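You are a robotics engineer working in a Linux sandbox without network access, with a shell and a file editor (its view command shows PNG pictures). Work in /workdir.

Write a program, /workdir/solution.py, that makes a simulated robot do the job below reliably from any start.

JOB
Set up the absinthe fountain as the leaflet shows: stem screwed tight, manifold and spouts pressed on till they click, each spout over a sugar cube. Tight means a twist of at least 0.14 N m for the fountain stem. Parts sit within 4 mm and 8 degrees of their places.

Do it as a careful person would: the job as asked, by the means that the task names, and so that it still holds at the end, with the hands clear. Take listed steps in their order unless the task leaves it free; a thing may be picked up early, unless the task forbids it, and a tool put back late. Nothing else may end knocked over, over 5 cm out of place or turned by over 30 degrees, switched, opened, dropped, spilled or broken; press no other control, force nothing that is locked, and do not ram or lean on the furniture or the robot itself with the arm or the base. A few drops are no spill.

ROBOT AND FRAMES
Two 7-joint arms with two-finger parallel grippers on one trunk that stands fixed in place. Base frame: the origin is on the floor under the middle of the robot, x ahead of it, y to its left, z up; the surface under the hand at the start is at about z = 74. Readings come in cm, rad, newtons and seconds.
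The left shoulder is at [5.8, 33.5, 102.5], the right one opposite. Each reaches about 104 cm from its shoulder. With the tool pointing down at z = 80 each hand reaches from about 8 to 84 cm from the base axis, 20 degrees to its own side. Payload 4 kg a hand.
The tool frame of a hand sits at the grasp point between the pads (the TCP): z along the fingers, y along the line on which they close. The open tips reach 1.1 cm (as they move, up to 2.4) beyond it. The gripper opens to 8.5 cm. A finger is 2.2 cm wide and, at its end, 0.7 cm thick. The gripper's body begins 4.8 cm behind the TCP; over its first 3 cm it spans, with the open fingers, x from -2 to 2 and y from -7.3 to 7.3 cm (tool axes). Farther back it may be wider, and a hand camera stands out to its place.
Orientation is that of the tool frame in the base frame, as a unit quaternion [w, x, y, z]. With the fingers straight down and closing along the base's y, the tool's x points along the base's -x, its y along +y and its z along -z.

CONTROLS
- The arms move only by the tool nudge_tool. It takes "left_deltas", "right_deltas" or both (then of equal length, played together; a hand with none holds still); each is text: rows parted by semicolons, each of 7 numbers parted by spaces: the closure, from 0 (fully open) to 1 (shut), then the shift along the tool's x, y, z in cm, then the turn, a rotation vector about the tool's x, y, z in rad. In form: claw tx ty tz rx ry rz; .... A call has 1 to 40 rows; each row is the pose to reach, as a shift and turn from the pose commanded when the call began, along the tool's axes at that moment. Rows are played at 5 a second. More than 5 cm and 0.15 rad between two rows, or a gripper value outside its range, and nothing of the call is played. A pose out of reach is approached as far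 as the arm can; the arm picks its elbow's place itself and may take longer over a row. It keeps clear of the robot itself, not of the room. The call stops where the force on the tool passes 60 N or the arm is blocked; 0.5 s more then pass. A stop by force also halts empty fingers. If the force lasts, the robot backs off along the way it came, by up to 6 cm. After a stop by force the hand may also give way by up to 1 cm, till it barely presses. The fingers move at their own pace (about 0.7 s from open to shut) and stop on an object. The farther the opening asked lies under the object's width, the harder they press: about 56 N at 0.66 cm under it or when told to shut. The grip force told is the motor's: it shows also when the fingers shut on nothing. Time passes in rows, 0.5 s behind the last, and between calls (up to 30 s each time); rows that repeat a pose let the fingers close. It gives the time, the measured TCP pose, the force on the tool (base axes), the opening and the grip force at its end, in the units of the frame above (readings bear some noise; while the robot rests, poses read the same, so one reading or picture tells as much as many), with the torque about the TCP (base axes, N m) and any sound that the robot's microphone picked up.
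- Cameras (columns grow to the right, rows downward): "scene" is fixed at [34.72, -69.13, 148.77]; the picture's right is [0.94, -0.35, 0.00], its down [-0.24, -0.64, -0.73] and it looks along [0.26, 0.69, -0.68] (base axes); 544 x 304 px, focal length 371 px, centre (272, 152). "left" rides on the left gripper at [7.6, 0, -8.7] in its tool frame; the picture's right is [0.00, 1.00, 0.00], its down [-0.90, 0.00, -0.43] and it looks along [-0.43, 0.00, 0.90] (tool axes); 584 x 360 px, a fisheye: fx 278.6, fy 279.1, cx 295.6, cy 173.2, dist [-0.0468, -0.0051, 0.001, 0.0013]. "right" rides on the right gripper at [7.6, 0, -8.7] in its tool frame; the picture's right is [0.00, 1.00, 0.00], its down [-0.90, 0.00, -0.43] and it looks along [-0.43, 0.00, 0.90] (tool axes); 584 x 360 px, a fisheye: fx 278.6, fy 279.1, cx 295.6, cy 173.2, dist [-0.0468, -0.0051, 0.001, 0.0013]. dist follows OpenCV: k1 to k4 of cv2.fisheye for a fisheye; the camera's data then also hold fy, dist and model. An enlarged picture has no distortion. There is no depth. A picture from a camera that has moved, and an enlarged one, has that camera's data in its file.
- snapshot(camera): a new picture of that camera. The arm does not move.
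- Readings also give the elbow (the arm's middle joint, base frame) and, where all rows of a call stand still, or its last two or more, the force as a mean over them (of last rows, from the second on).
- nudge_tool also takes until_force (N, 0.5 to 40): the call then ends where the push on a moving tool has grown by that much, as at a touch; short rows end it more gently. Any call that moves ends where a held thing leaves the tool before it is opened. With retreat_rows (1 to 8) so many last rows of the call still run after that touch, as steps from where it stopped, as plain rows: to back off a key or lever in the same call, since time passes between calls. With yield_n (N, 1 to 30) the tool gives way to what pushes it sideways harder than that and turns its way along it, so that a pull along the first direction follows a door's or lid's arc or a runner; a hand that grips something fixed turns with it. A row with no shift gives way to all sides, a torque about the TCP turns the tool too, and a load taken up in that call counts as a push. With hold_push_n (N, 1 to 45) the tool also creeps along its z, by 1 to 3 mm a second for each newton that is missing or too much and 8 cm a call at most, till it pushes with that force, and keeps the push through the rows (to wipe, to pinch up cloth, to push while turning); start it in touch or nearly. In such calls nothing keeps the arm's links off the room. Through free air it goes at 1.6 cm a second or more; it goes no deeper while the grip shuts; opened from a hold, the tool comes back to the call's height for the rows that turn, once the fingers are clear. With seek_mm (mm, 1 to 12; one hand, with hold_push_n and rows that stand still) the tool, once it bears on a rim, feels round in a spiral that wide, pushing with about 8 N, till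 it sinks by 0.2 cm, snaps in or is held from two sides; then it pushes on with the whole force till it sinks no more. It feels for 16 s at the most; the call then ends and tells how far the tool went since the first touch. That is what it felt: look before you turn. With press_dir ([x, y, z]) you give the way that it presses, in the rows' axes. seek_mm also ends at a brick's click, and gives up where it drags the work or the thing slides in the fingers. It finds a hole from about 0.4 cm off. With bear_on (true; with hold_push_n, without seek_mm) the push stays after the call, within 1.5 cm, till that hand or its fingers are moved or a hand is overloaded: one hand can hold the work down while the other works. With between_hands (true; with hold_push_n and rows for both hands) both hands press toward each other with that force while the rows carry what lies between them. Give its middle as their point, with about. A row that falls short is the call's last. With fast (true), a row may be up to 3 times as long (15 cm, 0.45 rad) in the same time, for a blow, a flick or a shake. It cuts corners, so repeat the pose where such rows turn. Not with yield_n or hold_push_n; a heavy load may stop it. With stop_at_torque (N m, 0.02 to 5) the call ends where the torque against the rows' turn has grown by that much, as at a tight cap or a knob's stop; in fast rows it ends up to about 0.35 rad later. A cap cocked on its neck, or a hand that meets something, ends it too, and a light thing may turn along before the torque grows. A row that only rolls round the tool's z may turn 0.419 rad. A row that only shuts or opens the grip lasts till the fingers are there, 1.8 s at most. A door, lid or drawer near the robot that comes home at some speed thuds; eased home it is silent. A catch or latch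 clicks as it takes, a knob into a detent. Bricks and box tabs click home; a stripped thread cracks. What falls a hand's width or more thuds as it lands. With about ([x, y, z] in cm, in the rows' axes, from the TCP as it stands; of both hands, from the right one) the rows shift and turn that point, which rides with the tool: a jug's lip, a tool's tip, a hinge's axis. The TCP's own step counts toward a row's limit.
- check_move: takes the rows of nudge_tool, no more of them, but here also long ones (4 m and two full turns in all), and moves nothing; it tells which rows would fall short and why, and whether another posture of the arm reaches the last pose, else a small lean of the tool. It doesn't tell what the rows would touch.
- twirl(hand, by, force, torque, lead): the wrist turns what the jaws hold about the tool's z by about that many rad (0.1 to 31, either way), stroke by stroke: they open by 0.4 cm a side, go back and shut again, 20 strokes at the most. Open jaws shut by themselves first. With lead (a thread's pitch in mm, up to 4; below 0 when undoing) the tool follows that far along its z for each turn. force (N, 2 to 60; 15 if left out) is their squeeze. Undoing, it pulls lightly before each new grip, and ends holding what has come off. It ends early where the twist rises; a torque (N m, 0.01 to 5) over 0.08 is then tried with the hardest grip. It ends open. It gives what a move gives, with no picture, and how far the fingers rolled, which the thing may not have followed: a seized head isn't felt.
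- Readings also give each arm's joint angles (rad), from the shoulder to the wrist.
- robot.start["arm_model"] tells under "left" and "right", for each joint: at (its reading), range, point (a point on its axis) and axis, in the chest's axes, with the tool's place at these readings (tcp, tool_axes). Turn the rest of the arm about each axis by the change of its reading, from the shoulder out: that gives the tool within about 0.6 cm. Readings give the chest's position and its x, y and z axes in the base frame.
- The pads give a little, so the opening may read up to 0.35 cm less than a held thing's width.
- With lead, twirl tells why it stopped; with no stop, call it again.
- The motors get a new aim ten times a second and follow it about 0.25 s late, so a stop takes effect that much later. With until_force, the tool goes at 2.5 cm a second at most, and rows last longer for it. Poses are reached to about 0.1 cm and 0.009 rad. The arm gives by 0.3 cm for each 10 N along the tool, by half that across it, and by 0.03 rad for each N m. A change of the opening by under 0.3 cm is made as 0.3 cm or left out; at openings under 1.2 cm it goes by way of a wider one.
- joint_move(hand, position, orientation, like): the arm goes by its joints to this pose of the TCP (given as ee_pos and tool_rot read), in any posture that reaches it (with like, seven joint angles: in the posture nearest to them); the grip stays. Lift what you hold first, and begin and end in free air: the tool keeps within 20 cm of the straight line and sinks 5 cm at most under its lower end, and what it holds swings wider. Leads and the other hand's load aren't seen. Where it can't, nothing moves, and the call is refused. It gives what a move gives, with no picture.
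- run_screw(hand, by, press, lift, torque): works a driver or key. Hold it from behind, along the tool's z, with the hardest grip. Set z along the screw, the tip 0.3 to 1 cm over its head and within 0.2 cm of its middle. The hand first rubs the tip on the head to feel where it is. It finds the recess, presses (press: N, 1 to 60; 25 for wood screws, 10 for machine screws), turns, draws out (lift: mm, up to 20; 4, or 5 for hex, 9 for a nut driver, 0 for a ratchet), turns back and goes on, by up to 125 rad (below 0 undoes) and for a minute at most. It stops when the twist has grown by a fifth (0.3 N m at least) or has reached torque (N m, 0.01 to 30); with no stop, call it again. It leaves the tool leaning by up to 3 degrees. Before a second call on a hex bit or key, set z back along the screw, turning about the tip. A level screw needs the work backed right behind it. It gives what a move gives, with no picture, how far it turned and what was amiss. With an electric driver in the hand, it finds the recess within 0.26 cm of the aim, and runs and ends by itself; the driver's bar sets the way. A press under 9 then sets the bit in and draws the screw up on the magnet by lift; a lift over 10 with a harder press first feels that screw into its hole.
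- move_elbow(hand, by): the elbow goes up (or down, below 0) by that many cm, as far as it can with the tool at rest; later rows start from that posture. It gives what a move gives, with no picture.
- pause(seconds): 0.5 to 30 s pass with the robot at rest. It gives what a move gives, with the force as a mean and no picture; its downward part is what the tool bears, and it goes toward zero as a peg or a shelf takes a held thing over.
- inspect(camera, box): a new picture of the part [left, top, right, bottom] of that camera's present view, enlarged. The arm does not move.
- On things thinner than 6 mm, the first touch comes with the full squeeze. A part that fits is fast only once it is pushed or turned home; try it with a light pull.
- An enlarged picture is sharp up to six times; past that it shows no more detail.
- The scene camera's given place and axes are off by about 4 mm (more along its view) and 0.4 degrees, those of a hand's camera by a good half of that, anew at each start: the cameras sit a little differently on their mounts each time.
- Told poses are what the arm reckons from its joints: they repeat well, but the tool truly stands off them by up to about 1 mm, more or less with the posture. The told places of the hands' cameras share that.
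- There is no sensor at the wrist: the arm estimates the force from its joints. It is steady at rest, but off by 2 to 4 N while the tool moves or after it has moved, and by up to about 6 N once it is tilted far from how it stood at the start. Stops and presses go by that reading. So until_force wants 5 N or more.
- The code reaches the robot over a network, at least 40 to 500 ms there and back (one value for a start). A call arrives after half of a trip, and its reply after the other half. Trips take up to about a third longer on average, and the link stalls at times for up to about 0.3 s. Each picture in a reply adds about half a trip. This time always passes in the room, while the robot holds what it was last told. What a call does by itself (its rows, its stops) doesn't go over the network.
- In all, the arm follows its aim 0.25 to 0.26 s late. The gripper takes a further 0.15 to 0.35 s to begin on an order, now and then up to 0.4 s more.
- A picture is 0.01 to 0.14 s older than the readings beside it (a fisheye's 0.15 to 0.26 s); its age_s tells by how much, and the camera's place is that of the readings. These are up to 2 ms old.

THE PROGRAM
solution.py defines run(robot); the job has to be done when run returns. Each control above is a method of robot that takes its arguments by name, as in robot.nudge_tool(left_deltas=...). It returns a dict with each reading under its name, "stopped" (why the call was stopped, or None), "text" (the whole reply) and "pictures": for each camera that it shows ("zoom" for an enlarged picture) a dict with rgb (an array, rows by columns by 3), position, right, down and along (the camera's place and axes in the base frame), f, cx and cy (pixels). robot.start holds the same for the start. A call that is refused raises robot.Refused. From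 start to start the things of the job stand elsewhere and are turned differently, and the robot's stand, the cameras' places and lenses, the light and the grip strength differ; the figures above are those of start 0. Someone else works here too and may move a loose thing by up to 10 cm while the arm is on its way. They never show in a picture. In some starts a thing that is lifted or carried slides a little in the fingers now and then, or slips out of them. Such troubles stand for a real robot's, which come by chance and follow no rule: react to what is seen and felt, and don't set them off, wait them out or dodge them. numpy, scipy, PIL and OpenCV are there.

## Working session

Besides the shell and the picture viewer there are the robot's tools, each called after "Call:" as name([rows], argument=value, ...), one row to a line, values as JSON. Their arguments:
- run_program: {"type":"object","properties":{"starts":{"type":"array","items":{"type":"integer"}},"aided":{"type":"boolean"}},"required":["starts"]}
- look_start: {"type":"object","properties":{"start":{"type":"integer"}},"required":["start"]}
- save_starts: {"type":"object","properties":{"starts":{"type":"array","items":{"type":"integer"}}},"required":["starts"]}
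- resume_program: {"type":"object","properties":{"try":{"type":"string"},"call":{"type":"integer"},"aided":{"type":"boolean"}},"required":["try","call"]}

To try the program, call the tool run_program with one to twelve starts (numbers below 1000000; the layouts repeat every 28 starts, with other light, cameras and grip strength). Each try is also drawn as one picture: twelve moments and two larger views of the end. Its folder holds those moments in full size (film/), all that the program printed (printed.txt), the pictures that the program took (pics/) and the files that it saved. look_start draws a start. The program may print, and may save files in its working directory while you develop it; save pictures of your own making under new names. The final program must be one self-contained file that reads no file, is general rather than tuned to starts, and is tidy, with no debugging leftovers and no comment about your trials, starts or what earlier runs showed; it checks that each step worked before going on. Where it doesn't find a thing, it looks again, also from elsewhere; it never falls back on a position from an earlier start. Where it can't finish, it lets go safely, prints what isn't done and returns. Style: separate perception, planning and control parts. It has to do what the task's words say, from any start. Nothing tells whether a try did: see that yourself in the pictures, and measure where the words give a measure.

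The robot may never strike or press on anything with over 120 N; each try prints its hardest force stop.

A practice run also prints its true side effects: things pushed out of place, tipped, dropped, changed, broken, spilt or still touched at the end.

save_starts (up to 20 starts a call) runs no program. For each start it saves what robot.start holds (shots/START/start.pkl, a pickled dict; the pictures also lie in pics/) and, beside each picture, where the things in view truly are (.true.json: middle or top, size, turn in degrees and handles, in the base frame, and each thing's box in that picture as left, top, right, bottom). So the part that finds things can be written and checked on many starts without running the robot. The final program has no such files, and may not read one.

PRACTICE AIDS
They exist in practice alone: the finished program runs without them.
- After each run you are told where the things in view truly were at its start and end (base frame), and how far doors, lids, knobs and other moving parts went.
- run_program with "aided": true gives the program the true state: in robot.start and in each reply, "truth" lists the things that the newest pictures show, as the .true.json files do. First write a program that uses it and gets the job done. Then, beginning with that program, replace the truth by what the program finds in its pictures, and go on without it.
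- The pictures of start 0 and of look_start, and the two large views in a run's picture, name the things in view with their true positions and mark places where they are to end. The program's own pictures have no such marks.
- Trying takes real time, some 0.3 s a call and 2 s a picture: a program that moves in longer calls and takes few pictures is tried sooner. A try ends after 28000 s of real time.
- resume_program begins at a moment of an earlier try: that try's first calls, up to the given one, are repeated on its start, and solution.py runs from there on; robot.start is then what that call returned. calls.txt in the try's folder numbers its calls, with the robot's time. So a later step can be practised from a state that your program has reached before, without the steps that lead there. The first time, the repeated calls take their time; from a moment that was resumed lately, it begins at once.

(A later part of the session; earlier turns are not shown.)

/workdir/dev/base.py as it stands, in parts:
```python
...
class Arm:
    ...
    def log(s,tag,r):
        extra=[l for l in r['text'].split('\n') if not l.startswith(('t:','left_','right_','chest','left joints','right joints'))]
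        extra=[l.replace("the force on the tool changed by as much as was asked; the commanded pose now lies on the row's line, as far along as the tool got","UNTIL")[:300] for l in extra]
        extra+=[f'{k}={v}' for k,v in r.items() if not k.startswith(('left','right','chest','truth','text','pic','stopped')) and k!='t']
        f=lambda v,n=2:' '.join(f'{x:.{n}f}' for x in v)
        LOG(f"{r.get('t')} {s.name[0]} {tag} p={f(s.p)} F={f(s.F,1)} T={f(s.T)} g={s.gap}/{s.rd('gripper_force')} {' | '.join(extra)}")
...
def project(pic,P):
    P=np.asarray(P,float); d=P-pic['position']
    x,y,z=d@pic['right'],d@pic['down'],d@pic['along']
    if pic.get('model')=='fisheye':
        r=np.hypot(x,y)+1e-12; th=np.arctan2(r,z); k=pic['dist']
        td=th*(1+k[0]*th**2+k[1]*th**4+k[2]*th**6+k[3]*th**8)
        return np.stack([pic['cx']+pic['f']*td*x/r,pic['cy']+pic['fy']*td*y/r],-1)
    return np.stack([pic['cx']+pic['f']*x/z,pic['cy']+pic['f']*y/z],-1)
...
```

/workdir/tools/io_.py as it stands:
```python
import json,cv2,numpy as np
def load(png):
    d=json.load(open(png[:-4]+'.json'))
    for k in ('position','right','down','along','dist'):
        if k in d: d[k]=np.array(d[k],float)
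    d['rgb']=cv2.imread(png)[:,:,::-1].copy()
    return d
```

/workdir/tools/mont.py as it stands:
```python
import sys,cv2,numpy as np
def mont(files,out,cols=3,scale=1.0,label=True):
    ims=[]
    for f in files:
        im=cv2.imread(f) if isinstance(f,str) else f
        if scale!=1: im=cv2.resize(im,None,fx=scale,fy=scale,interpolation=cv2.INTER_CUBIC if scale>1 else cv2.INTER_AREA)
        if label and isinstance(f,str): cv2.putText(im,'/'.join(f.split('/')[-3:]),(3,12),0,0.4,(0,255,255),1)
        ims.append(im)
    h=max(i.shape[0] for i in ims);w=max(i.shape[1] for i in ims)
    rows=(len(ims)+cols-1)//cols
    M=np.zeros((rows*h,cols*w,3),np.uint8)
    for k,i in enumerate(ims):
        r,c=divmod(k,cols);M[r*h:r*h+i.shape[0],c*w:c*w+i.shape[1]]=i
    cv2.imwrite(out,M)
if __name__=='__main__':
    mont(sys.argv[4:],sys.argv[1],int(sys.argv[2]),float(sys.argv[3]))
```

Call:
run_program(starts=[29,3,32,5,34,7,36,9,38,11,40,13], aided=true)

```text
start 29: the program ran to its end; ended at 374 s after 137 calls; force stops 0; side effects: none; picture: runs/021_start29/film.png
truly, at the start (base frame, cm): fountain base middle [54.4, 6.9, 75.5], turned -76.0 degrees; absinthe glass middle [68.9, 43.5, 78.4], turned -64.0 degrees; sugar grille middle [55.7, 35.8, 74.8], turned 144.0 degrees; sugar cube middle [70.8, -9.7, 76.8], turned -106.0 degrees; absinthe glass middle [37.0, 18.7, 78.4], turned -70.0 degrees; sugar grille middle [45.5, 33.2, 74.8], turned 100.0 degrees; sugar cube middle [70.2, -13.4, 76.8], turned -92.0 degrees; drip spout middle [38.1, -36.8, 74.7], turned -89.0 degrees; drip spout middle [79.6, -25.5, 74.7], turned -63.0 degrees; rubber seal middle [40.0, -8.8, 75.5], turned 74.0 degrees; water globe middle [62.1, -43.1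, 79.5], turned 165.0 degrees; fountain lid middle [56.0, -24.5, 76.0], turned 48.0 degrees; fountain stem middle [70.6, 16.3, 75.6], turned -92.0 degrees; manifold middle [45.5, -23.3, 76.5], turned -95.0 degrees; spout block middle [69.3, -11.4, 75.0], turned -99.0 degrees
truly, at the end (base frame, cm): fountain base middle [54.4, 6.9, 75.5], turned -76.0 degrees; absinthe glass middle [68.9, 43.5, 78.4], turned -64.0 degrees; sugar grille middle [55.7, 35.8, 74.8], turned 144.0 degrees; sugar cube middle [70.8, -9.7, 76.8], turned -106.0 degrees; absinthe glass middle [37.0, 18.7, 78.4], turned -70.0 degrees; sugar grille middle [45.5, 33.2, 74.8], turned 100.0 degrees; sugar cube middle [70.2, -13.4, 76.8], turned -92.0 degrees; drip spout middle [38.1, -36.8, 74.7], turned -89.0 degrees; drip spout middle [79.6, -25.5, 74.7], turned -63.0 degrees; rubber seal middle [40.0, -8.8, 75.5], turned 74.0 degrees; water globe middle [62.1, -43.1, 79.5], turned 165.0 degrees; fountain lid middle [56.0, -24.5, 76.0], turned 48.0 degrees; fountain stem middle [70.6, 16.3, 75.6], turned -92.0 degrees; manifold middle [45.5, -23.3, 76.5], turned -95.0 degrees

start 3: the program ran to its end; ended at 360 s after 139 calls; force stops 0; side effects: none; picture: runs/021_start3/film.png
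truly, at the start (base frame, cm): fountain base middle [43.7, 10.5, 75.5], turned -1.0 degrees; absinthe glass middle [64.0, 16.6, 78.4], turned 123.0 degrees; sugar grille middle [52.2, 23.0, 74.8], turned 173.0 degrees; sugar cube middle [65.9, -8.5, 76.8], turned -96.0 degrees; absinthe glass middle [53.5, 50.0, 78.4], turned -34.0 degrees; sugar grille middle [54.7, 62.7, 74.8], turned 90.0 degrees; sugar cube middle [66.0, -12.3, 76.8], turned -82.0 degrees; drip spout middle [65.0, 7.6, 74.7], turned -32.0 degrees; drip spout middle [53.8, -5.5, 74.7], turned 119.0 degrees; rubber seal middle [62.3, -33.9, 75.5], turned 130.0 degrees; water globe middle [54.6, -18.0, 79.5], turned -180.0 degrees; fountain lid middle [41.0, -12.3, 76.0], turned -82.0 degrees; fountain stem middle [57.7, 36.5, 75.6], turned 66.0 degrees; manifold middle [76.5, -18.5, 76.5], turned 77.0 degrees; spout block middle [64.8, -10.5, 75.0], turned -89.0 degrees
truly, at the end (base frame, cm): fountain base middle [43.7, 10.5, 75.5], turned -1.0 degrees; absinthe glass middle [64.0, 16.6, 78.4], turned 123.0 degrees; sugar grille middle [52.2, 23.0, 74.8], turned 173.0 degrees; sugar cube middle [65.9, -8.5, 76.8], turned -96.0 degrees; absinthe glass middle [53.5, 50.0, 78.4], turned -34.0 degrees; sugar grille middle [54.7, 62.7, 74.8], turned 90.0 degrees; sugar cube middle [66.0, -12.3, 76.8], turned -82.0 degrees; drip spout middle [65.0, 7.6, 74.7], turned -32.0 degrees; drip spout middle [53.8, -5.5, 74.7], turned 119.0 degrees; rubber seal middle [62.3, -33.9, 75.5], turned 130.0 degrees; water globe middle [54.6, -18.0, 79.5], turned -180.0 degrees; fountain lid middle [41.0, -12.3, 76.0], turned -82.0 degrees; fountain stem middle [57.7, 36.5, 75.6], turned 66.0 degrees; manifold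 middle [76.5, -18.5, 76.5], turned 77.0 degrees; violet bottle middle [59.0, -67.5, 81.0], turned -60.0 degrees

start 32: the program ran to its end; ended at 355 s after 139 calls; force stops 0; side effects: none; picture: runs/021_start32/film.png
truly, at the start (base frame, cm): fountain base middle [46.7, 2.0, 75.5], turned -40.0 degrees; absinthe glass middle [75.5, 1.7, 78.4], turned 165.0 degrees; sugar grille middle [58.6, 30.1, 74.8], turned -17.0 degrees; sugar cube middle [78.4, -19.1, 76.8], turned -98.0 degrees; absinthe glass middle [61.4, 39.6, 78.4], turned 56.0 degrees; sugar grille middle [67.1, 22.1, 74.8], turned 100.0 degrees; sugar cube middle [78.4, -22.9, 76.8], turned -84.0 degrees; drip spout middle [67.2, -12.1, 74.7], turned 14.0 degrees; drip spout middle [71.3, -37.2, 74.7], turned -71.0 degrees; rubber seal middle [50.5, -25.5, 75.5], turned -17.0 degrees; water globe middle [52.2, -45.0, 79.5], turned -64.0 degrees; fountain lid middle [58.4, -32.9, 76.0], turned -93.0 degrees; fountain stem middle [73.6, 9.1, 75.6], turned 2.0 degrees; manifold middle [48.0, -17.1, 76.5], turned -16.0 degrees; spout block middle [77.2, -20.9, 75.0], turned -91.0 degrees
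truly, at the end (base frame, cm): fountain base middle [46.7, 2.0, 75.5], turned -40.0 degrees; absinthe glass middle [75.5, 1.7, 78.4], turned 165.0 degrees; sugar grille middle [58.6, 30.1, 74.8], turned -17.0 degrees; sugar cube middle [78.4, -19.1, 76.8], turned -98.0 degrees; absinthe glass middle [61.4, 39.6, 78.4], turned 56.0 degrees; sugar grille middle [67.1, 22.1, 74.8], turned 100.0 degrees; sugar cube middle [78.4, -22.9, 76.8], turned -84.0 degrees; drip spout middle [67.2, -12.1, 74.7], turned 14.0 degrees; drip spout middle [71.3, -37.2, 74.7], turned -71.0 degrees; rubber seal middle [50.5, -25.5, 75.5], turned -17.0 degrees; water globe middle [52.2, -45.0, 79.5], turned -64.0 degrees; fountain lid middle [58.4, -32.9, 76.0], turned -93.0 degrees; fountain stem middle [73.6, 9.1, 75.6], turned 2.0 degrees; manifold middle [48.0, -17.1, 76.5], turned -16.0 degrees

start 5: the program ran to its end; ended at 404 s after 141 calls; force stops 0; side effects: none; picture: runs/021_start5/film.png
truly, at the start (base frame, cm): fountain base middle [70.7, 15.0, 75.5], turned 82.0 degrees; absinthe glass middle [75.2, 47.8, 78.4], turned -43.0 degrees; sugar grille middle [58.4, -2.2, 74.8], turned 108.0 degrees; sugar cube middle [70.5, -13.5, 76.8], turned -82.0 degrees; absinthe glass middle [45.7, 22.9, 78.4], turned -152.0 degrees; sugar grille middle [73.4, 36.3, 74.8], turned 90.0 degrees; sugar cube middle [71.5, -17.1, 76.8], turned -68.0 degrees; drip spout middle [57.9, 6.4, 74.7], turned 26.0 degrees; drip spout middle [78.2, -14.9, 74.7], turned -77.0 degrees; rubber seal middle [63.9, -30.4, 75.5], turned -153.0 degrees; water globe middle [74.8, -32.3, 79.5], turned -19.0 degrees; fountain lid middle [39.5, -14.3, 76.0], turned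 -39.0 degrees; fountain stem middle [47.3, 34.0, 75.6], turned -133.0 degrees; manifold middle [56.7, -14.4, 76.5], turned 29.0 degrees; spout block middle [69.8, -15.6, 75.0], turned -75.0 degrees
truly, at the end (base frame, cm): fountain base middle [70.7, 15.0, 75.5], turned 82.0 degrees; absinthe glass middle [75.2, 47.8, 78.4], turned -43.0 degrees; sugar grille middle [58.4, -2.2, 74.8], turned 108.0 degrees; sugar cube middle [70.5, -13.5, 76.8], turned -82.0 degrees; absinthe glass middle [45.7, 22.9, 78.4], turned -152.0 degrees; sugar grille middle [73.4, 36.3, 74.8], turned 90.0 degrees; sugar cube middle [71.5, -17.1, 76.8], turned -68.0 degrees; drip spout middle [57.9, 6.4, 74.7], turned 26.0 degrees; drip spout middle [78.2, -14.9, 74.7], turned -77.0 degrees; rubber seal middle [63.9, -30.4, 75.5], turned -153.0 degrees; water globe middle [74.8, -32.3, 79.5], turned -19.0 degrees; fountain lid middle [39.5, -14.3, 76.0], turned -39.0 degrees; fountain stem middle [47.3, 34.0, 75.6], turned -133.0 degrees; manifold middle [56.7, -14.4, 76.5], turned 29.0 degrees

start 34: the program ran to its end; ended at 383 s after 138 calls; force stops 0; side effects: none; picture: runs/021_start34/film.png
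truly, at the start (base frame, cm): fountain base middle [48.9, 14.3, 75.5], turned 2.0 degrees; absinthe glass middle [65.4, 26.4, 78.4], turned -155.0 degrees; sugar grille middle [50.7, 44.6, 74.8], turned -39.0 degrees; sugar cube middle [74.2, -2.3, 76.8], turned -91.0 degrees; absinthe glass middle [50.8, 58.0, 78.4], turned 119.0 degrees; sugar grille middle [73.3, 45.3, 74.8], turned -26.0 degrees; sugar cube middle [74.6, -6.1, 76.8], turned -77.0 degrees; drip spout middle [76.1, 28.8, 74.7], turned -115.0 degrees; drip spout middle [72.5, 10.3, 74.7], turned -19.0 degrees; rubber seal middle [38.4, -12.1, 75.5], turned -142.0 degrees; water globe middle [60.7, -13.4, 79.5], turned -97.0 degrees; fountain lid middle [73.4, -34.1, 76.0], turned -109.0 degrees; fountain stem middle [57.1, 2.5, 75.6], turned -166.0 degrees; manifold middle [56.8, -26.1, 76.5], turned -98.0 degrees; spout block middle [73.2, -4.3, 75.0], turned -84.0 degrees
truly, at the end (base frame, cm): fountain base middle [48.9, 14.3, 75.5], turned 2.0 degrees; absinthe glass middle [65.4, 26.4, 78.4], turned -155.0 degrees; sugar grille middle [50.7, 44.6, 74.8], turned -39.0 degrees; sugar cube middle [74.2, -2.3, 76.8], turned -91.0 degrees; absinthe glass middle [50.8, 58.0, 78.4], turned 119.0 degrees; sugar grille middle [73.3, 45.3, 74.8], turned -26.0 degrees; sugar cube middle [74.6, -6.1, 76.8], turned -77.0 degrees; drip spout middle [76.1, 28.8, 74.7], turned -115.0 degrees; drip spout middle [72.5, 10.3, 74.7], turned -19.0 degrees; rubber seal middle [38.4, -12.1, 75.5], turned -142.0 degrees; water globe middle [60.7, -13.4, 79.5], turned -97.0 degrees; fountain lid middle [73.4, -34.1, 76.0], turned -109.0 degrees; fountain stem middle [57.1, 2.5, 75.6], turned -166.0 degrees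; manifold middle [56.8, -26.1, 76.5], turned -98.0 degrees

start 7: the program ran to its end; ended at 373 s after 137 calls; force stops 0; side effects: none; picture: runs/021_start7/film.png
truly, at the start (base frame, cm): fountain base middle [57.5, 20.8, 75.5], turned -179.0 degrees; absinthe glass middle [85.9, 37.2, 78.4], turned 162.0 degrees; sugar grille middle [47.6, 36.7, 74.8], turned -9.0 degrees; sugar cube middle [72.8, -10.0, 76.8], turned -96.0 degrees; absinthe glass middle [65.2, 47.6, 78.4], turned 53.0 degrees; sugar grille middle [38.1, 41.0, 74.8], turned 90.0 degrees; sugar cube middle [72.8, -13.8, 76.8], turned -82.0 degrees; drip spout middle [55.6, 6.1, 74.7], turned 47.0 degrees; drip spout middle [34.0, -10.1, 74.7], turned -98.0 degrees; rubber seal middle [43.5, -12.8, 75.5], turned 23.0 degrees; water globe middle [62.9, -30.0, 79.5], turned -89.0 degrees; fountain lid middle [62.3, -7.2, 76.0], turned -108.0 degrees; fountain stem middle [64.8, 35.1, 75.6], turned 74.0 degrees; manifold middle [66.6, 8.8, 76.5], turned -10.0 degrees; spout block middle [71.6, -11.9, 75.0], turned -89.0 degrees; fountain leaflet middle [89.1, 8.1, 87.3], turned -89.0 degrees
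truly, at the end (base frame, cm): fountain base middle [57.5, 20.8, 75.5], turned -179.0 degrees; absinthe glass middle [85.9, 37.2, 78.4], turned 162.0 degrees; sugar grille middle [47.6, 36.7, 74.8], turned -9.0 degrees; sugar cube middle [72.8, -10.0, 76.8], turned -96.0 degrees; absinthe glass middle [65.2, 47.6, 78.4], turned 53.0 degrees; sugar grille middle [38.1, 41.0, 74.8], turned 90.0 degrees; sugar cube middle [72.8, -13.8, 76.8], turned -82.0 degrees; drip spout middle [55.6, 6.1, 74.7], turned 47.0 degrees; drip spout middle [34.0, -10.1, 74.7], turned -98.0 degrees; rubber seal middle [43.5, -12.8, 75.5], turned 23.0 degrees; water globe middle [62.9, -30.0, 79.5], turned -89.0 degrees; fountain lid middle [62.3, -7.2, 76.0], turned -108.0 degrees; fountain stem middle [64.8, 35.1, 75.6], turned 74.0 degrees; manifold middle [66.6, 8.8, 76.5], turned -10.0 degrees

start 36: the program ran to its end; ended at 359 s after 137 calls; force stops 0; side effects: none; picture: runs/021_start36/film.png
truly, at the start (base frame, cm): fountain base middle [43.6, 13.1, 75.5], turned 15.0 degrees; absinthe glass middle [66.3, 23.8, 78.4], turned -168.0 degrees; sugar grille middle [65.6, 9.2, 74.8], turned -146.0 degrees; sugar cube middle [68.4, -15.2, 76.8], turned -80.0 degrees; absinthe glass middle [59.4, 40.3, 78.4], turned 69.0 degrees; sugar grille middle [43.4, 29.8, 74.8], turned 134.0 degrees; sugar cube middle [69.4, -18.9, 76.8], turned -66.0 degrees; drip spout middle [52.6, -36.2, 74.7], turned -55.0 degrees; drip spout middle [52.9, -24.5, 74.7], turned -21.0 degrees; rubber seal middle [54.6, -13.0, 75.5], turned -85.0 degrees; water globe middle [81.9, -29.4, 79.5], turned -152.0 degrees; fountain lid middle [40.8, -19.7, 76.0], turned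 67.0 degrees; fountain stem middle [58.8, -1.3, 75.6], turned -151.0 degrees; manifold middle [41.8, -6.1, 76.5], turned 145.0 degrees; spout block middle [67.7, -17.4, 75.0], turned -73.0 degrees; fountain leaflet middle [85.6, 4.7, 87.3], turned -92.0 degrees
truly, at the end (base frame, cm): fountain base middle [43.6, 13.1, 75.5], turned 15.0 degrees; absinthe glass middle [66.3, 23.8, 78.4], turned -168.0 degrees; sugar grille middle [65.6, 9.2, 74.8], turned -146.0 degrees; sugar cube middle [68.4, -15.2, 76.8], turned -80.0 degrees; absinthe glass middle [59.4, 40.3, 78.4], turned 69.0 degrees; sugar grille middle [43.4, 29.8, 74.8], turned 134.0 degrees; sugar cube middle [69.4, -18.9, 76.8], turned -66.0 degrees; drip spout middle [52.6, -36.2, 74.7], turned -55.0 degrees; drip spout middle [52.9, -24.5, 74.7], turned -21.0 degrees; rubber seal middle [54.6, -13.0, 75.5], turned -85.0 degrees; water globe middle [81.9, -29.4, 79.5], turned -152.0 degrees; fountain lid middle [40.8, -19.7, 76.0], turned 67.0 degrees; fountain stem middle [58.8, -1.3, 75.6], turned -151.0 degrees; manifold middle [41.8, -6.1, 76.5], turned 145.0 degrees

start 9: the program ran to its end; ended at 405 s after 137 calls; force stops 0; side effects: none; picture: runs/021_start9/film.png
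truly, at the start (base frame, cm): fountain base middle [59.9, 5.6, 75.5], turned -84.0 degrees; absinthe glass middle [56.6, 30.1, 78.4], turned 139.0 degrees; sugar grille middle [65.3, 39.7, 74.8], turned 153.0 degrees; sugar cube middle [74.2, -10.4, 76.8], turned -102.0 degrees; absinthe glass middle [56.1, 56.4, 78.4], turned 120.0 degrees; sugar grille middle [78.3, 47.1, 74.8], turned -73.0 degrees; sugar cube middle [73.9, -14.2, 76.8], turned -88.0 degrees; drip spout middle [56.8, -34.7, 74.7], turned 94.0 degrees; drip spout middle [68.7, -36.2, 74.7], turned 30.0 degrees; rubber seal middle [39.9, -27.9, 75.5], turned -138.0 degrees; water globe middle [35.5, -7.3, 79.5], turned 129.0 degrees; fountain lid middle [44.8, 10.7, 76.0], turned -77.0 degrees; fountain stem middle [71.1, 29.9, 75.6], turned -2.0 degrees; manifold middle [46.8, 20.7, 76.5], turned -7.0 degrees; spout block middle [72.8, -12.2, 75.0], turned -95.0 degrees; fountain leaflet middle [90.2, 4.6, 87.3], turned -85.0 degrees
truly, at the end (base frame, cm): fountain base middle [59.9, 5.6, 75.5], turned -84.0 degrees; absinthe glass middle [47.3, 31.6, 78.4], turned 143.0 degrees; sugar grille middle [65.3, 39.7, 74.8], turned 153.0 degrees; sugar cube middle [74.2, -10.4, 76.8], turned -102.0 degrees; absinthe glass middle [56.1, 56.4, 78.4], turned 120.0 degrees; sugar grille middle [78.3, 47.1, 74.8], turned -73.0 degrees; sugar cube middle [73.9, -14.2, 76.8], turned -88.0 degrees; drip spout middle [56.8, -34.7, 74.7], turned 94.0 degrees; drip spout middle [68.7, -36.2, 74.7], turned 30.0 degrees; rubber seal middle [39.9, -27.9, 75.5], turned -138.0 degrees; water globe middle [35.5, -7.3, 79.5], turned 129.0 degrees; fountain lid middle [44.8, 10.7, 76.0], turned -77.0 degrees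; fountain stem middle [71.1, 29.9, 75.6], turned -2.0 degrees; manifold middle [46.8, 20.7, 76.5], turned -7.0 degrees

start 38: the program ran to its end; ended at 355 s after 140 calls; force stops 0; side effects: none; picture: runs/021_start38/film.png
truly, at the start (base frame, cm): fountain base middle [54.4, 24.6, 75.5], turned -8.0 degrees; absinthe glass middle [52.0, 37.8, 78.4], turned -141.0 degrees; sugar grille middle [65.9, 47.6, 74.8], turned 96.0 degrees; sugar cube middle [69.9, -13.0, 76.8], turned -99.0 degrees; absinthe glass middle [57.3, 52.5, 78.4], turned 66.0 degrees; sugar grille middle [75.8, 35.7, 74.8], turned -70.0 degrees; sugar cube middle [69.8, -16.8, 76.8], turned -85.0 degrees; drip spout middle [78.8, -7.2, 74.7], turned 126.0 degrees; drip spout middle [37.9, -27.3, 74.7], turned -7.0 degrees; rubber seal middle [59.1, -34.2, 75.5], turned -149.0 degrees; water globe middle [76.3, -35.0, 79.5], turned -120.0 degrees; fountain lid middle [57.7, -16.4, 76.0], turned -120.0 degrees; fountain stem middle [71.9, 6.8, 75.6], turned -160.0 degrees; manifold middle [53.9, 7.1, 76.5], turned -62.0 degrees; spout block middle [68.6, -14.9, 75.0], turned -92.0 degrees
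truly, at the end (base frame, cm): fountain base middle [54.4, 24.6, 75.5], turned -8.0 degrees; absinthe glass middle [52.0, 37.8, 78.4], turned -141.0 degrees; sugar grille middle [65.9, 47.6, 74.8], turned 96.0 degrees; sugar cube middle [69.9, -13.0, 76.8], turned -99.0 degrees; absinthe glass middle [57.3, 52.5, 78.4], turned 66.0 degrees; sugar grille middle [75.8, 35.7, 74.8], turned -70.0 degrees; sugar cube middle [69.8, -16.8, 76.8], turned -85.0 degrees; drip spout middle [78.8, -7.2, 74.7], turned 126.0 degrees; drip spout middle [37.9, -27.3, 74.7], turned -7.0 degrees; rubber seal middle [59.1, -34.2, 75.5], turned -149.0 degrees; water globe middle [76.3, -35.0, 79.5], turned -120.0 degrees; fountain lid middle [57.7, -16.4, 76.0], turned -120.0 degrees; fountain stem middle [71.9, 6.8, 75.6], turned -160.0 degrees; manifold middle [53.9, 7.1, 76.5], turned -62.0 degrees

start 11: the program ran to its end; ended at 383 s after 137 calls; force stops 0; side effects: none; picture: runs/021_start11/film.png
truly, at the start (base frame, cm): fountain base middle [60.0, 5.0, 75.5], turned -90.0 degrees; absinthe glass middle [69.7, 15.4, 78.4], turned -5.0 degrees; sugar grille middle [46.0, 26.4, 74.8], turned 109.0 degrees; sugar cube middle [69.3, -17.8, 76.8], turned -76.0 degrees; absinthe glass middle [64.5, 55.6, 78.4], turned 16.0 degrees; sugar grille middle [49.3, 7.2, 74.8], turned -173.0 degrees; sugar cube middle [70.6, -21.4, 76.8], turned -62.0 degrees; drip spout middle [78.8, 2.3, 74.7], turned -118.0 degrees; drip spout middle [78.4, -8.4, 74.7], turned -90.0 degrees; rubber seal middle [54.1, -41.1, 75.5], turned 15.0 degrees; water globe middle [69.5, -43.2, 79.5], turned 129.0 degrees; fountain lid middle [47.4, -1.7, 76.0], turned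 55.0 degrees; fountain stem middle [71.8, 35.4, 75.6], turned -18.0 degrees; manifold middle [69.7, 0.6, 76.5], turned -83.0 degrees; spout block middle [68.8, -20.0, 75.0], turned -69.0 degrees; fountain leaflet middle [92.9, 5.0, 87.3], turned -90.0 degrees
truly, at the end (base frame, cm): fountain base middle [60.0, 5.0, 75.5], turned -90.0 degrees; sugar grille middle [46.0, 26.4, 74.8], turned 109.0 degrees; sugar cube middle [69.3, -17.8, 76.8], turned -76.0 degrees; absinthe glass middle [64.5, 55.6, 78.4], turned 16.0 degrees; sugar grille middle [49.3, 7.2, 74.8], turned -173.0 degrees; sugar cube middle [70.6, -21.4, 76.8], turned -62.0 degrees; drip spout middle [78.8, 2.3, 74.7], turned -118.0 degrees; drip spout middle [78.4, -8.4, 74.7], turned -90.0 degrees; rubber seal middle [54.1, -41.1, 75.5], turned 15.0 degrees; water globe middle [69.5, -43.2, 79.5], turned 129.0 degrees; fountain lid middle [47.4, -1.7, 76.0], turned 55.0 degrees; fountain stem middle [71.8, 35.4, 75.6], turned -18.0 degrees; manifold middle [69.7, 0.6, 76.5], turned -83.0 degrees

start 40: the program ran to its end; ended at 371 s after 137 calls; force stops 0; side effects: none; picture: runs/021_start40/film.png
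truly, at the start (base frame, cm): fountain base middle [54.8, 2.6, 75.5], turned -90.0 degrees; absinthe glass middle [51.2, 23.5, 78.4], turned -73.0 degrees; sugar grille middle [68.4, 2.3, 74.8], turned -106.0 degrees; sugar cube middle [70.9, -11.6, 76.8], turned -89.0 degrees; absinthe glass middle [66.3, 25.3, 78.4], turned -69.0 degrees; sugar grille middle [47.0, 38.5, 74.8], turned 179.0 degrees; sugar cube middle [71.5, -15.4, 76.8], turned -75.0 degrees; drip spout middle [62.8, 12.5, 74.7], turned 89.0 degrees; drip spout middle [47.3, -19.5, 74.7], turned 75.0 degrees; rubber seal middle [49.7, -34.6, 75.5], turned 74.0 degrees; water globe middle [78.4, -34.8, 79.5], turned -92.0 degrees; fountain lid middle [55.7, -25.9, 76.0], turned -80.0 degrees; fountain stem middle [60.6, 43.1, 75.6], turned -116.0 degrees; manifold middle [35.9, -7.3, 76.5], turned -113.0 degrees; spout block middle [70.0, -13.7, 75.0], turned -82.0 degrees
truly, at the end (base frame, cm): fountain base middle [54.8, 2.6, 75.5], turned -90.0 degrees; absinthe glass middle [51.2, 23.5, 78.4], turned -73.0 degrees; sugar grille middle [68.4, 2.3, 74.8], turned -106.0 degrees; sugar cube middle [70.9, -11.6, 76.8], turned -89.0 degrees; absinthe glass middle [66.3, 25.3, 78.4], turned -69.0 degrees; sugar grille middle [47.0, 38.5, 74.8], turned 179.0 degrees; sugar cube middle [71.5, -15.4, 76.8], turned -75.0 degrees; drip spout middle [62.8, 12.5, 74.7], turned 89.0 degrees; drip spout middle [47.3, -19.5, 74.7], turned 75.0 degrees; rubber seal middle [49.7, -34.6, 75.5], turned 74.0 degrees; water globe middle [78.4, -34.8, 79.5], turned -92.0 degrees; fountain lid middle [55.7, -25.9, 76.0], turned -80.0 degrees; fountain stem middle [60.6, 43.1, 75.6], turned -116.0 degrees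; manifold middle [35.9, -7.3, 76.5], turned -113.0 degrees

start 13: the program ran to its end; ended at 328 s after 140 calls; force stops 0; side effects: none; picture: runs/021_start13/film.png
truly, at the start (base frame, cm): fountain base middle [61.0, 10.2, 75.5], turned 168.0 degrees; absinthe glass middle [64.2, 34.6, 78.4], turned -26.0 degrees; sugar grille middle [42.7, 24.5, 74.8], turned 47.0 degrees; sugar cube middle [67.2, -6.1, 76.8], turned -99.0 degrees; absinthe glass middle [71.8, 50.4, 78.4], turned 43.0 degrees; sugar grille middle [53.2, 35.3, 74.8], turned -117.0 degrees; sugar cube middle [67.1, -9.9, 76.8], turned -85.0 degrees; drip spout middle [39.9, -13.3, 74.7], turned 161.0 degrees; drip spout middle [79.5, -13.4, 74.7], turned -156.0 degrees; rubber seal middle [45.9, -26.5, 75.5], turned -72.0 degrees; water globe middle [72.6, -27.1, 79.5], turned -63.0 degrees; fountain lid middle [46.8, -2.2, 76.0], turned -178.0 degrees; fountain stem middle [61.9, 24.0, 75.6], turned -11.0 degrees; manifold middle [37.9, 10.2, 76.5], turned -133.0 degrees; spout block middle [65.9, -8.0, 75.0], turned -92.0 degrees; fountain leaflet middle [87.9, 15.0, 87.3], turned -90.0 degrees
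truly, at the end (base frame, cm): fountain base middle [61.0, 10.2, 75.5], turned 168.0 degrees; absinthe glass middle [64.2, 34.6, 78.4], turned -26.0 degrees; sugar grille middle [42.7, 24.5, 74.8], turned 47.0 degrees; sugar cube middle [67.2, -6.1, 76.8], turned -99.0 degrees; absinthe glass middle [71.8, 50.4, 78.4], turned 43.0 degrees; sugar grille middle [53.2, 35.3, 74.8], turned -117.0 degrees; sugar cube middle [67.1, -9.9, 76.8], turned -85.0 degrees; drip spout middle [39.9, -13.3, 74.7], turned 161.0 degrees; drip spout middle [79.5, -13.4, 74.7], turned -156.0 degrees; rubber seal middle [45.9, -26.5, 75.5], turned -72.0 degrees; water globe middle [72.6, -27.1, 79.5], turned -63.0 degrees; fountain lid middle [46.8, -2.2, 76.0], turned -178.0 degrees; fountain stem middle [61.9, 24.0, 75.6], turned -11.0 degrees; manifold middle [37.9, 10.2, 76.5], turned -133.0 degrees; violet bottle middle [59.0, -67.5, 81.0], turned -60.0 degrees
```

```bash
cd /workdir
cat > tools/data.py <<'E'
import pickle,glob,cv2,numpy as np
RUNS=sorted(glob.glob('/workdir/runs/02[01]_start*'),key=lambda s:int(s.split('start')[1])%28)
def load(run):
    d=pickle.load(open(run+'/data.pkl','rb'))
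    for r in d['recs']: r['pic']['rgb']=cv2.imdecode(r['pic']['rgb'],1)
    return d
SHORT={'fountain base':'base','absinthe glass':'glass','sugar grille':'grille','sugar cube':'cube','drip spout':'spout','rubber seal':'seal','water globe':'globe','fountain lid':'lid','fountain stem':'stem','manifold':'manifold','spout block':'block','fountain leaflet':'leaflet'}
E
cat > tmp/look.py <<'E'
import sys;sys.path[:0]=['tools']
from data import *
from mont import mont
names=sys.argv[1].split(',');n=int(sys.argv[2]);sc=float(sys.argv[3]);ims=[]
D=[load(r) for r in RUNS[int(sys.argv[4]) if len(sys.argv)>4 else 0:][:n]]
for nm in names:
    for d in D:
        rs=[r for r in d['recs'] if r['tag']=='close' and SHORT.get(r['thing']['name'])==nm]
        ims.append(cv2.resize(rs[0]['pic']['rgb'][:,:,::-1],(584,584)))
mont(ims,'tmp/m.png',n,sc)
E
python3 tmp/look.py base,stem,manifold,lid,block 6 0.44 2
```

```text
(no output)
```

View /workdir/tmp/m.png

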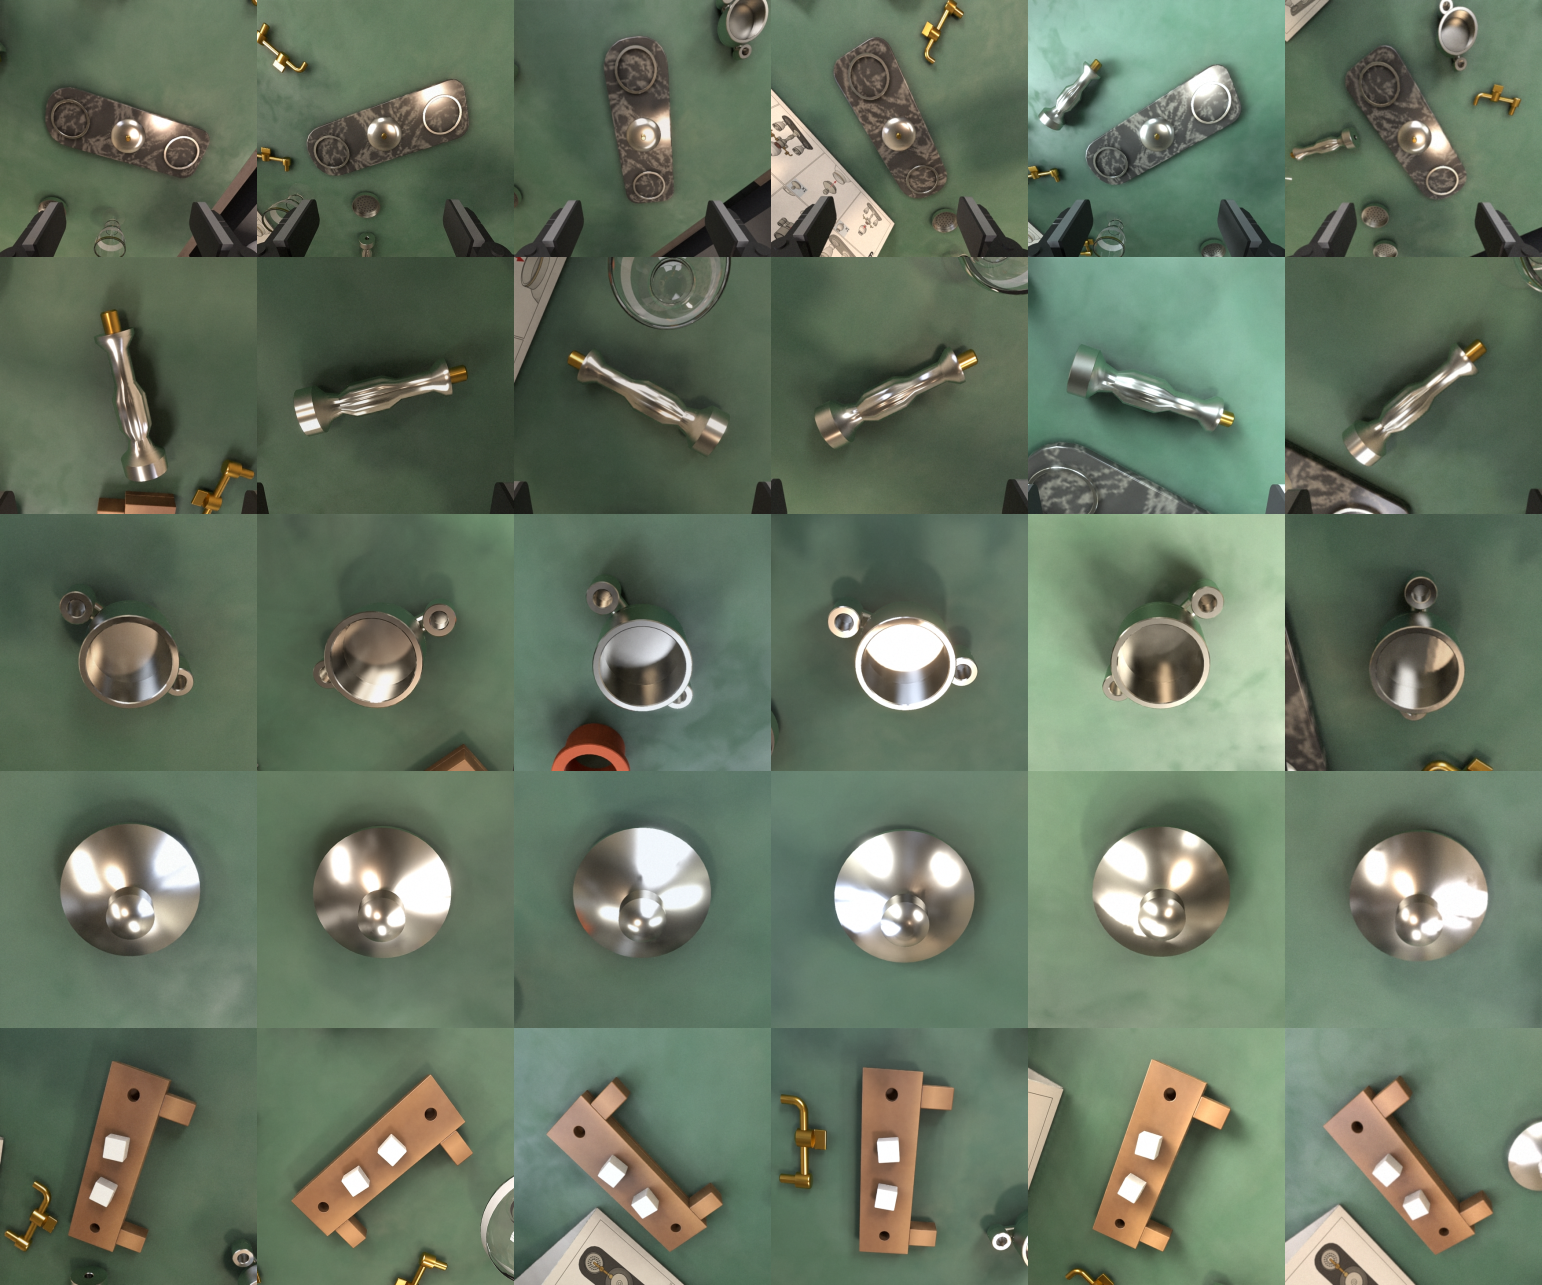

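```bash
cd /workdir; cat > tmp/col.py <<'E'
import sys;sys.path[:0]=['tools','dev']
from data import *
from base import project
import matplotlib;matplotlib.use('Agg');import matplotlib.pyplot as plt
S={}
for run in RUNS:
    d=load(run)
    for r in d['recs']:
        if r['tag']!='survey': continue
        p=r['pic'];im=p['rgb'].astype(float)
        def add(n,P):
            P=np.atleast_2d(P);U=project(p,P);ok=(U[:,0]>80)&(U[:,0]<510)&(U[:,1]>5)&(U[:,1]<205)
            for u in U[ok]: S.setdefault(n,[]).append(im[int(u[1]+.5),int(u[0]+.5)])
        for t in r['truth']:
            n=SHORT.get(t['name']);c=np.array(t['centre']);a=np.radians(t['yaw']);x=np.array([np.cos(a),np.sin(a),0]);y=np.array([-x[1],x[0],0])
            if n=='spout': add(n,[c+0.6*x-0.3*y,c+0.6*x-1.2*y,c-3.1*x-0.2*y])
            if n=='seal': add(n,[c+[0,0,1.5]+2.05*k for k in(x,y,-x,-y)])
            if n=='cube': add(n,c+[0,0,.8])
            if n=='block': add(n,[c+[0,0,1]+k*x+1.2*y for k in(-4.5,4.5)])
            if n=='base': add(n,[c+[0,0,-.3]+k*x+j*y for k in(-5,5) for j in(-3,3)])
            if n=='lid': add('chrome',[c+1.8*k for k in(x,y,-x,-y)])
            if n=='leaflet': add(n,[[*(c-9*y+k*x)[:2],75.2] for k in(-15,-5,5,15)])
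        P=np.c_[np.random.uniform(30,80,60),np.random.uniform(-44,64,60),np.full(60,74.)]
        P=[q for q in P if all(np.hypot(*(q[:2]-t['centre'][:2]))>max(t['size'])*.7+2 for t in d['things'])];add('table',P)
fig,ax=plt.subplots(1,2,figsize=(15,7))
for n,v in S.items():
    v=np.array(v);L=np.log(v+12);ax[0].scatter(L[:,0]-L[:,1],L[:,2]-L[:,1],s=4,label=n);ax[1].scatter(L[:,0]-L[:,1],v[:,1],s=4)
ax[0].legend();ax[0].grid();ax[1].grid();plt.tight_layout();plt.savefig('tmp/m.png',dpi=80)
E
python3 tmp/col.py
```

```text
Traceback (most recent call last):
  File "/workdir/tmp/col.py", line 4, in <module>
    import matplotlib;matplotlib.use('Agg');import matplotlib.pyplot as plt
    ^^^^^^^^^^^^^^^^^
ModuleNotFoundError: No module named 'matplotlib'
```

View /workdir/tmp/m.png

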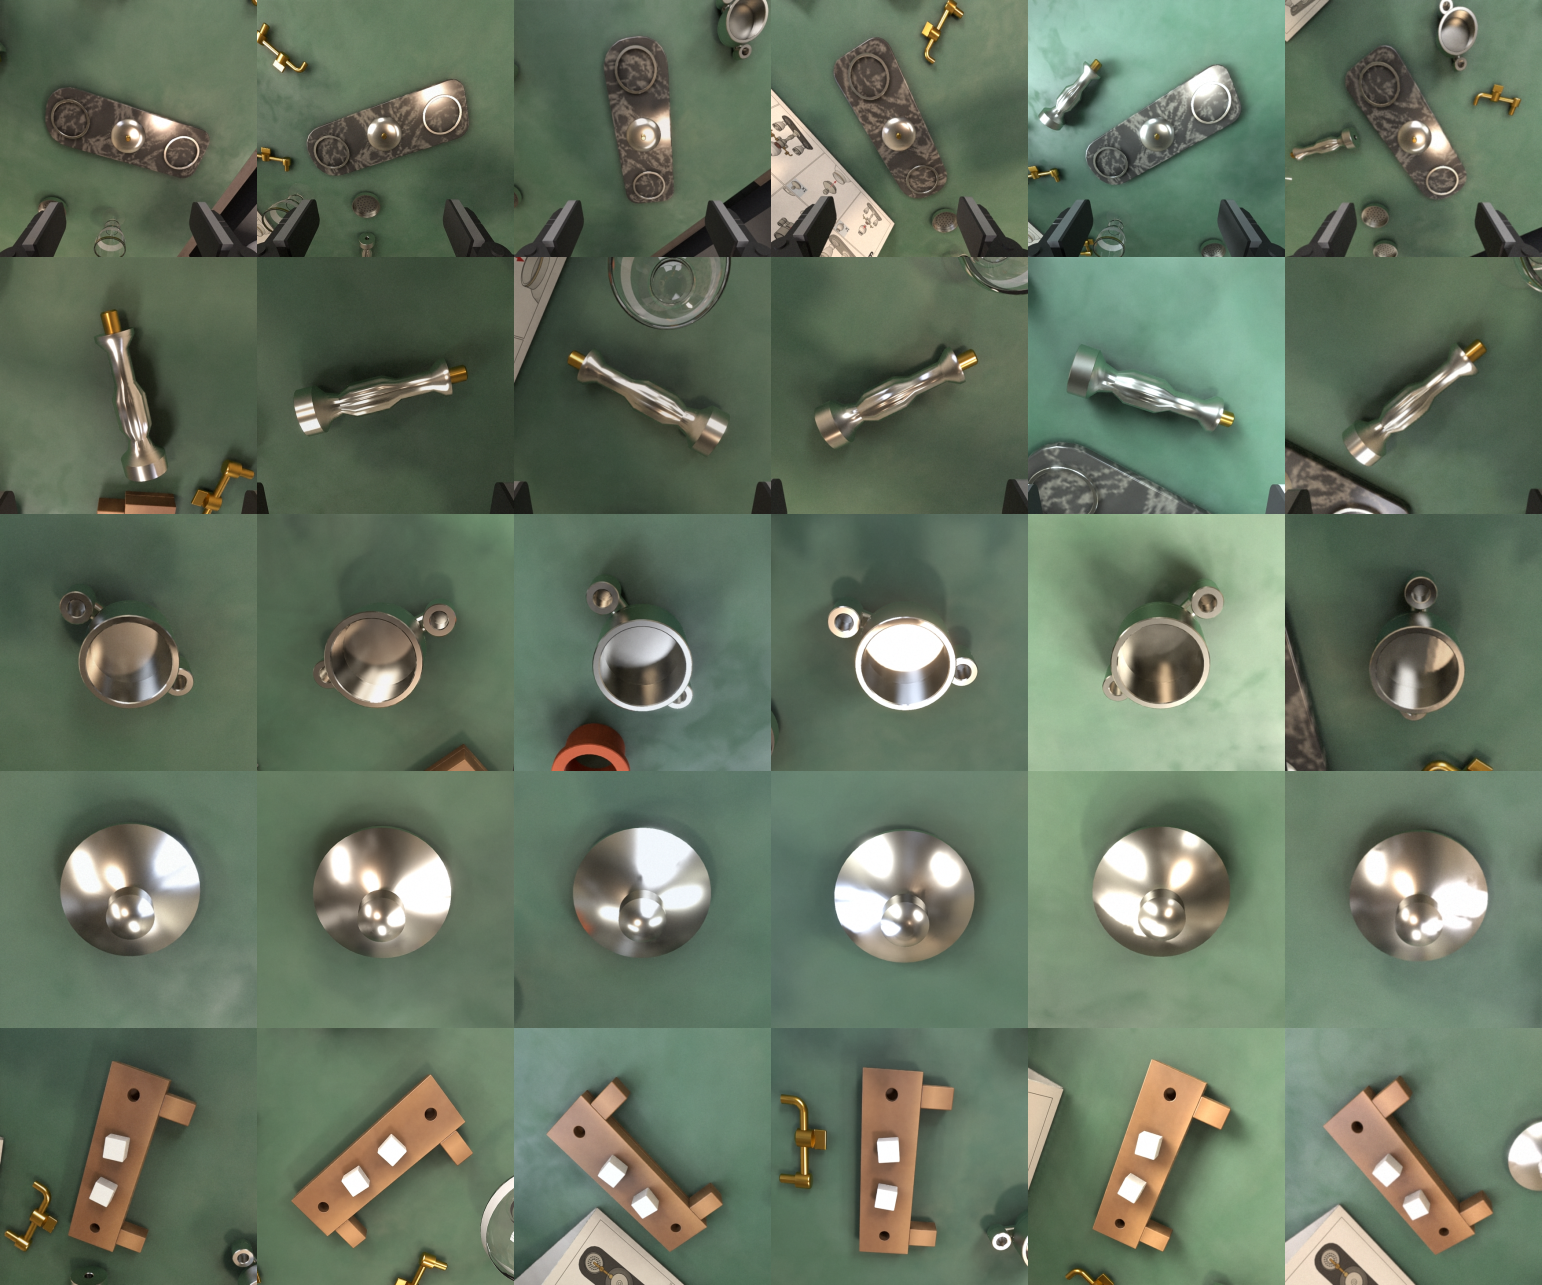

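```bash
cd /workdir; sed -i '/matplotlib/d; /^fig,ax/,$d' tmp/col.py; cat >> tmp/col.py <<'E'
np.set_printoptions(precision=2,suppress=True,linewidth=200)
for n,v in S.items():
    v=np.array(v);L=np.log(v+12);q=[3,15,50,85,97]
    print(f'{n:8s}{len(v):5d} r-g',np.percentile(L[:,0]-L[:,1],q),'g-b',np.percentile(L[:,1]-L[:,2],q),'green',np.percentile(2*L[:,1]-L[:,2]-L[:,0],q),'G',np.percentile(v[:,1],q[::2]))
E
python3 tmp/col.py
```

```text
base      274 r-g [-0.02  0.03  0.09  0.12  0.16] g-b [-0.02  0.05  0.1   0.13  0.16] green [-0.06 -0.02  0.02  0.05  0.08] G [ 64.   104.   190.24]
table    1214 r-g [-0.27 -0.22 -0.17 -0.12 -0.06] g-b [0.08 0.12 0.19 0.26 0.3 ] green [0.23 0.29 0.37 0.44 0.49] G [ 77. 132. 193.]
spout     328 r-g [0.   0.06 0.16 0.3  0.34] g-b [0.09 0.27 0.56 0.91 1.23] green [0.08 0.19 0.4  0.61 0.92] G [ 53.   137.   245.19]
leaflet    69 r-g [0.04 0.05 0.09 0.12 0.14] g-b [0.08 0.09 0.12 0.16 0.2 ] green [-0.    0.02  0.04  0.07  0.09] G [ 85.12 165.   214.92]
cube      100 r-g [-0.02 -0.01  0.    0.02  0.07] g-b [-0.01  0.    0.01  0.03  0.06] green [-0.02 -0.01  0.    0.02  0.04] G [207.97 252.   255.  ]
seal      264 r-g [0.1  0.33 0.52 0.65 0.7 ] g-b [0.15 0.2  0.28 0.35 0.41] green [-0.35 -0.31 -0.23 -0.09  0.09] G [ 66.89 129.   180.  ]
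block      97 r-g [0.11 0.17 0.25 0.33 0.36] g-b [0.06 0.11 0.2  0.31 0.35] green [-0.09 -0.08 -0.04  0.01  0.04] G [ 88.28 130.   191.32]
chrome    260 r-g [-0.06 -0.01  0.02  0.09  0.12] g-b [-0.01  0.    0.07  0.15  0.2 ] green [-0.02  0.    0.03  0.09  0.19] G [ 78. 162. 255.]
```

```bash
cd /workdir; cat > tmp/side.py <<'E'
import sys;sys.path[:0]=['tools','dev']
from io_ import load
from base import *
from mont import mont
# rectify each low view onto the vertical plane through the part's axis, with a cm grid
out=[]
for i,c,H,W in((31,(68.9,43.5),9.5,3.5),(118,(62.1,-43.1),11.5,5.2),(134,(56,-24.5),4.6,3.4),(167,(45.5,-23.3),5.6,4.6),(49,(55.7,35.8),2.4,3.4)):
    p=load(f'runs/004_start1/pics/{i:03d}_zoom.png');d=np.array([*c,74])-p['position'];print(i,np.degrees(np.arctan2(-d[2]-H/2,np.hypot(*d[:2]))),np.linalg.norm(d))
    out.append(cv2.imread(f'runs/004_start1/pics/{i:03d}_zoom.png'))
out.append(cv2.imread('runs/004_start1/pics/101_zoom.png'))
mont(out,'tmp/m.png',3,0.8)
E
python3 tmp/side.py
```

```text
31 30.788653000848512 32.44252764505257
118 31.241416087735384 33.02365970028156
134 31.321487538175177 30.92111899656932
167 33.653894585854744 31.21433324612268
49 33.56228020237896 30.52551391868776
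```

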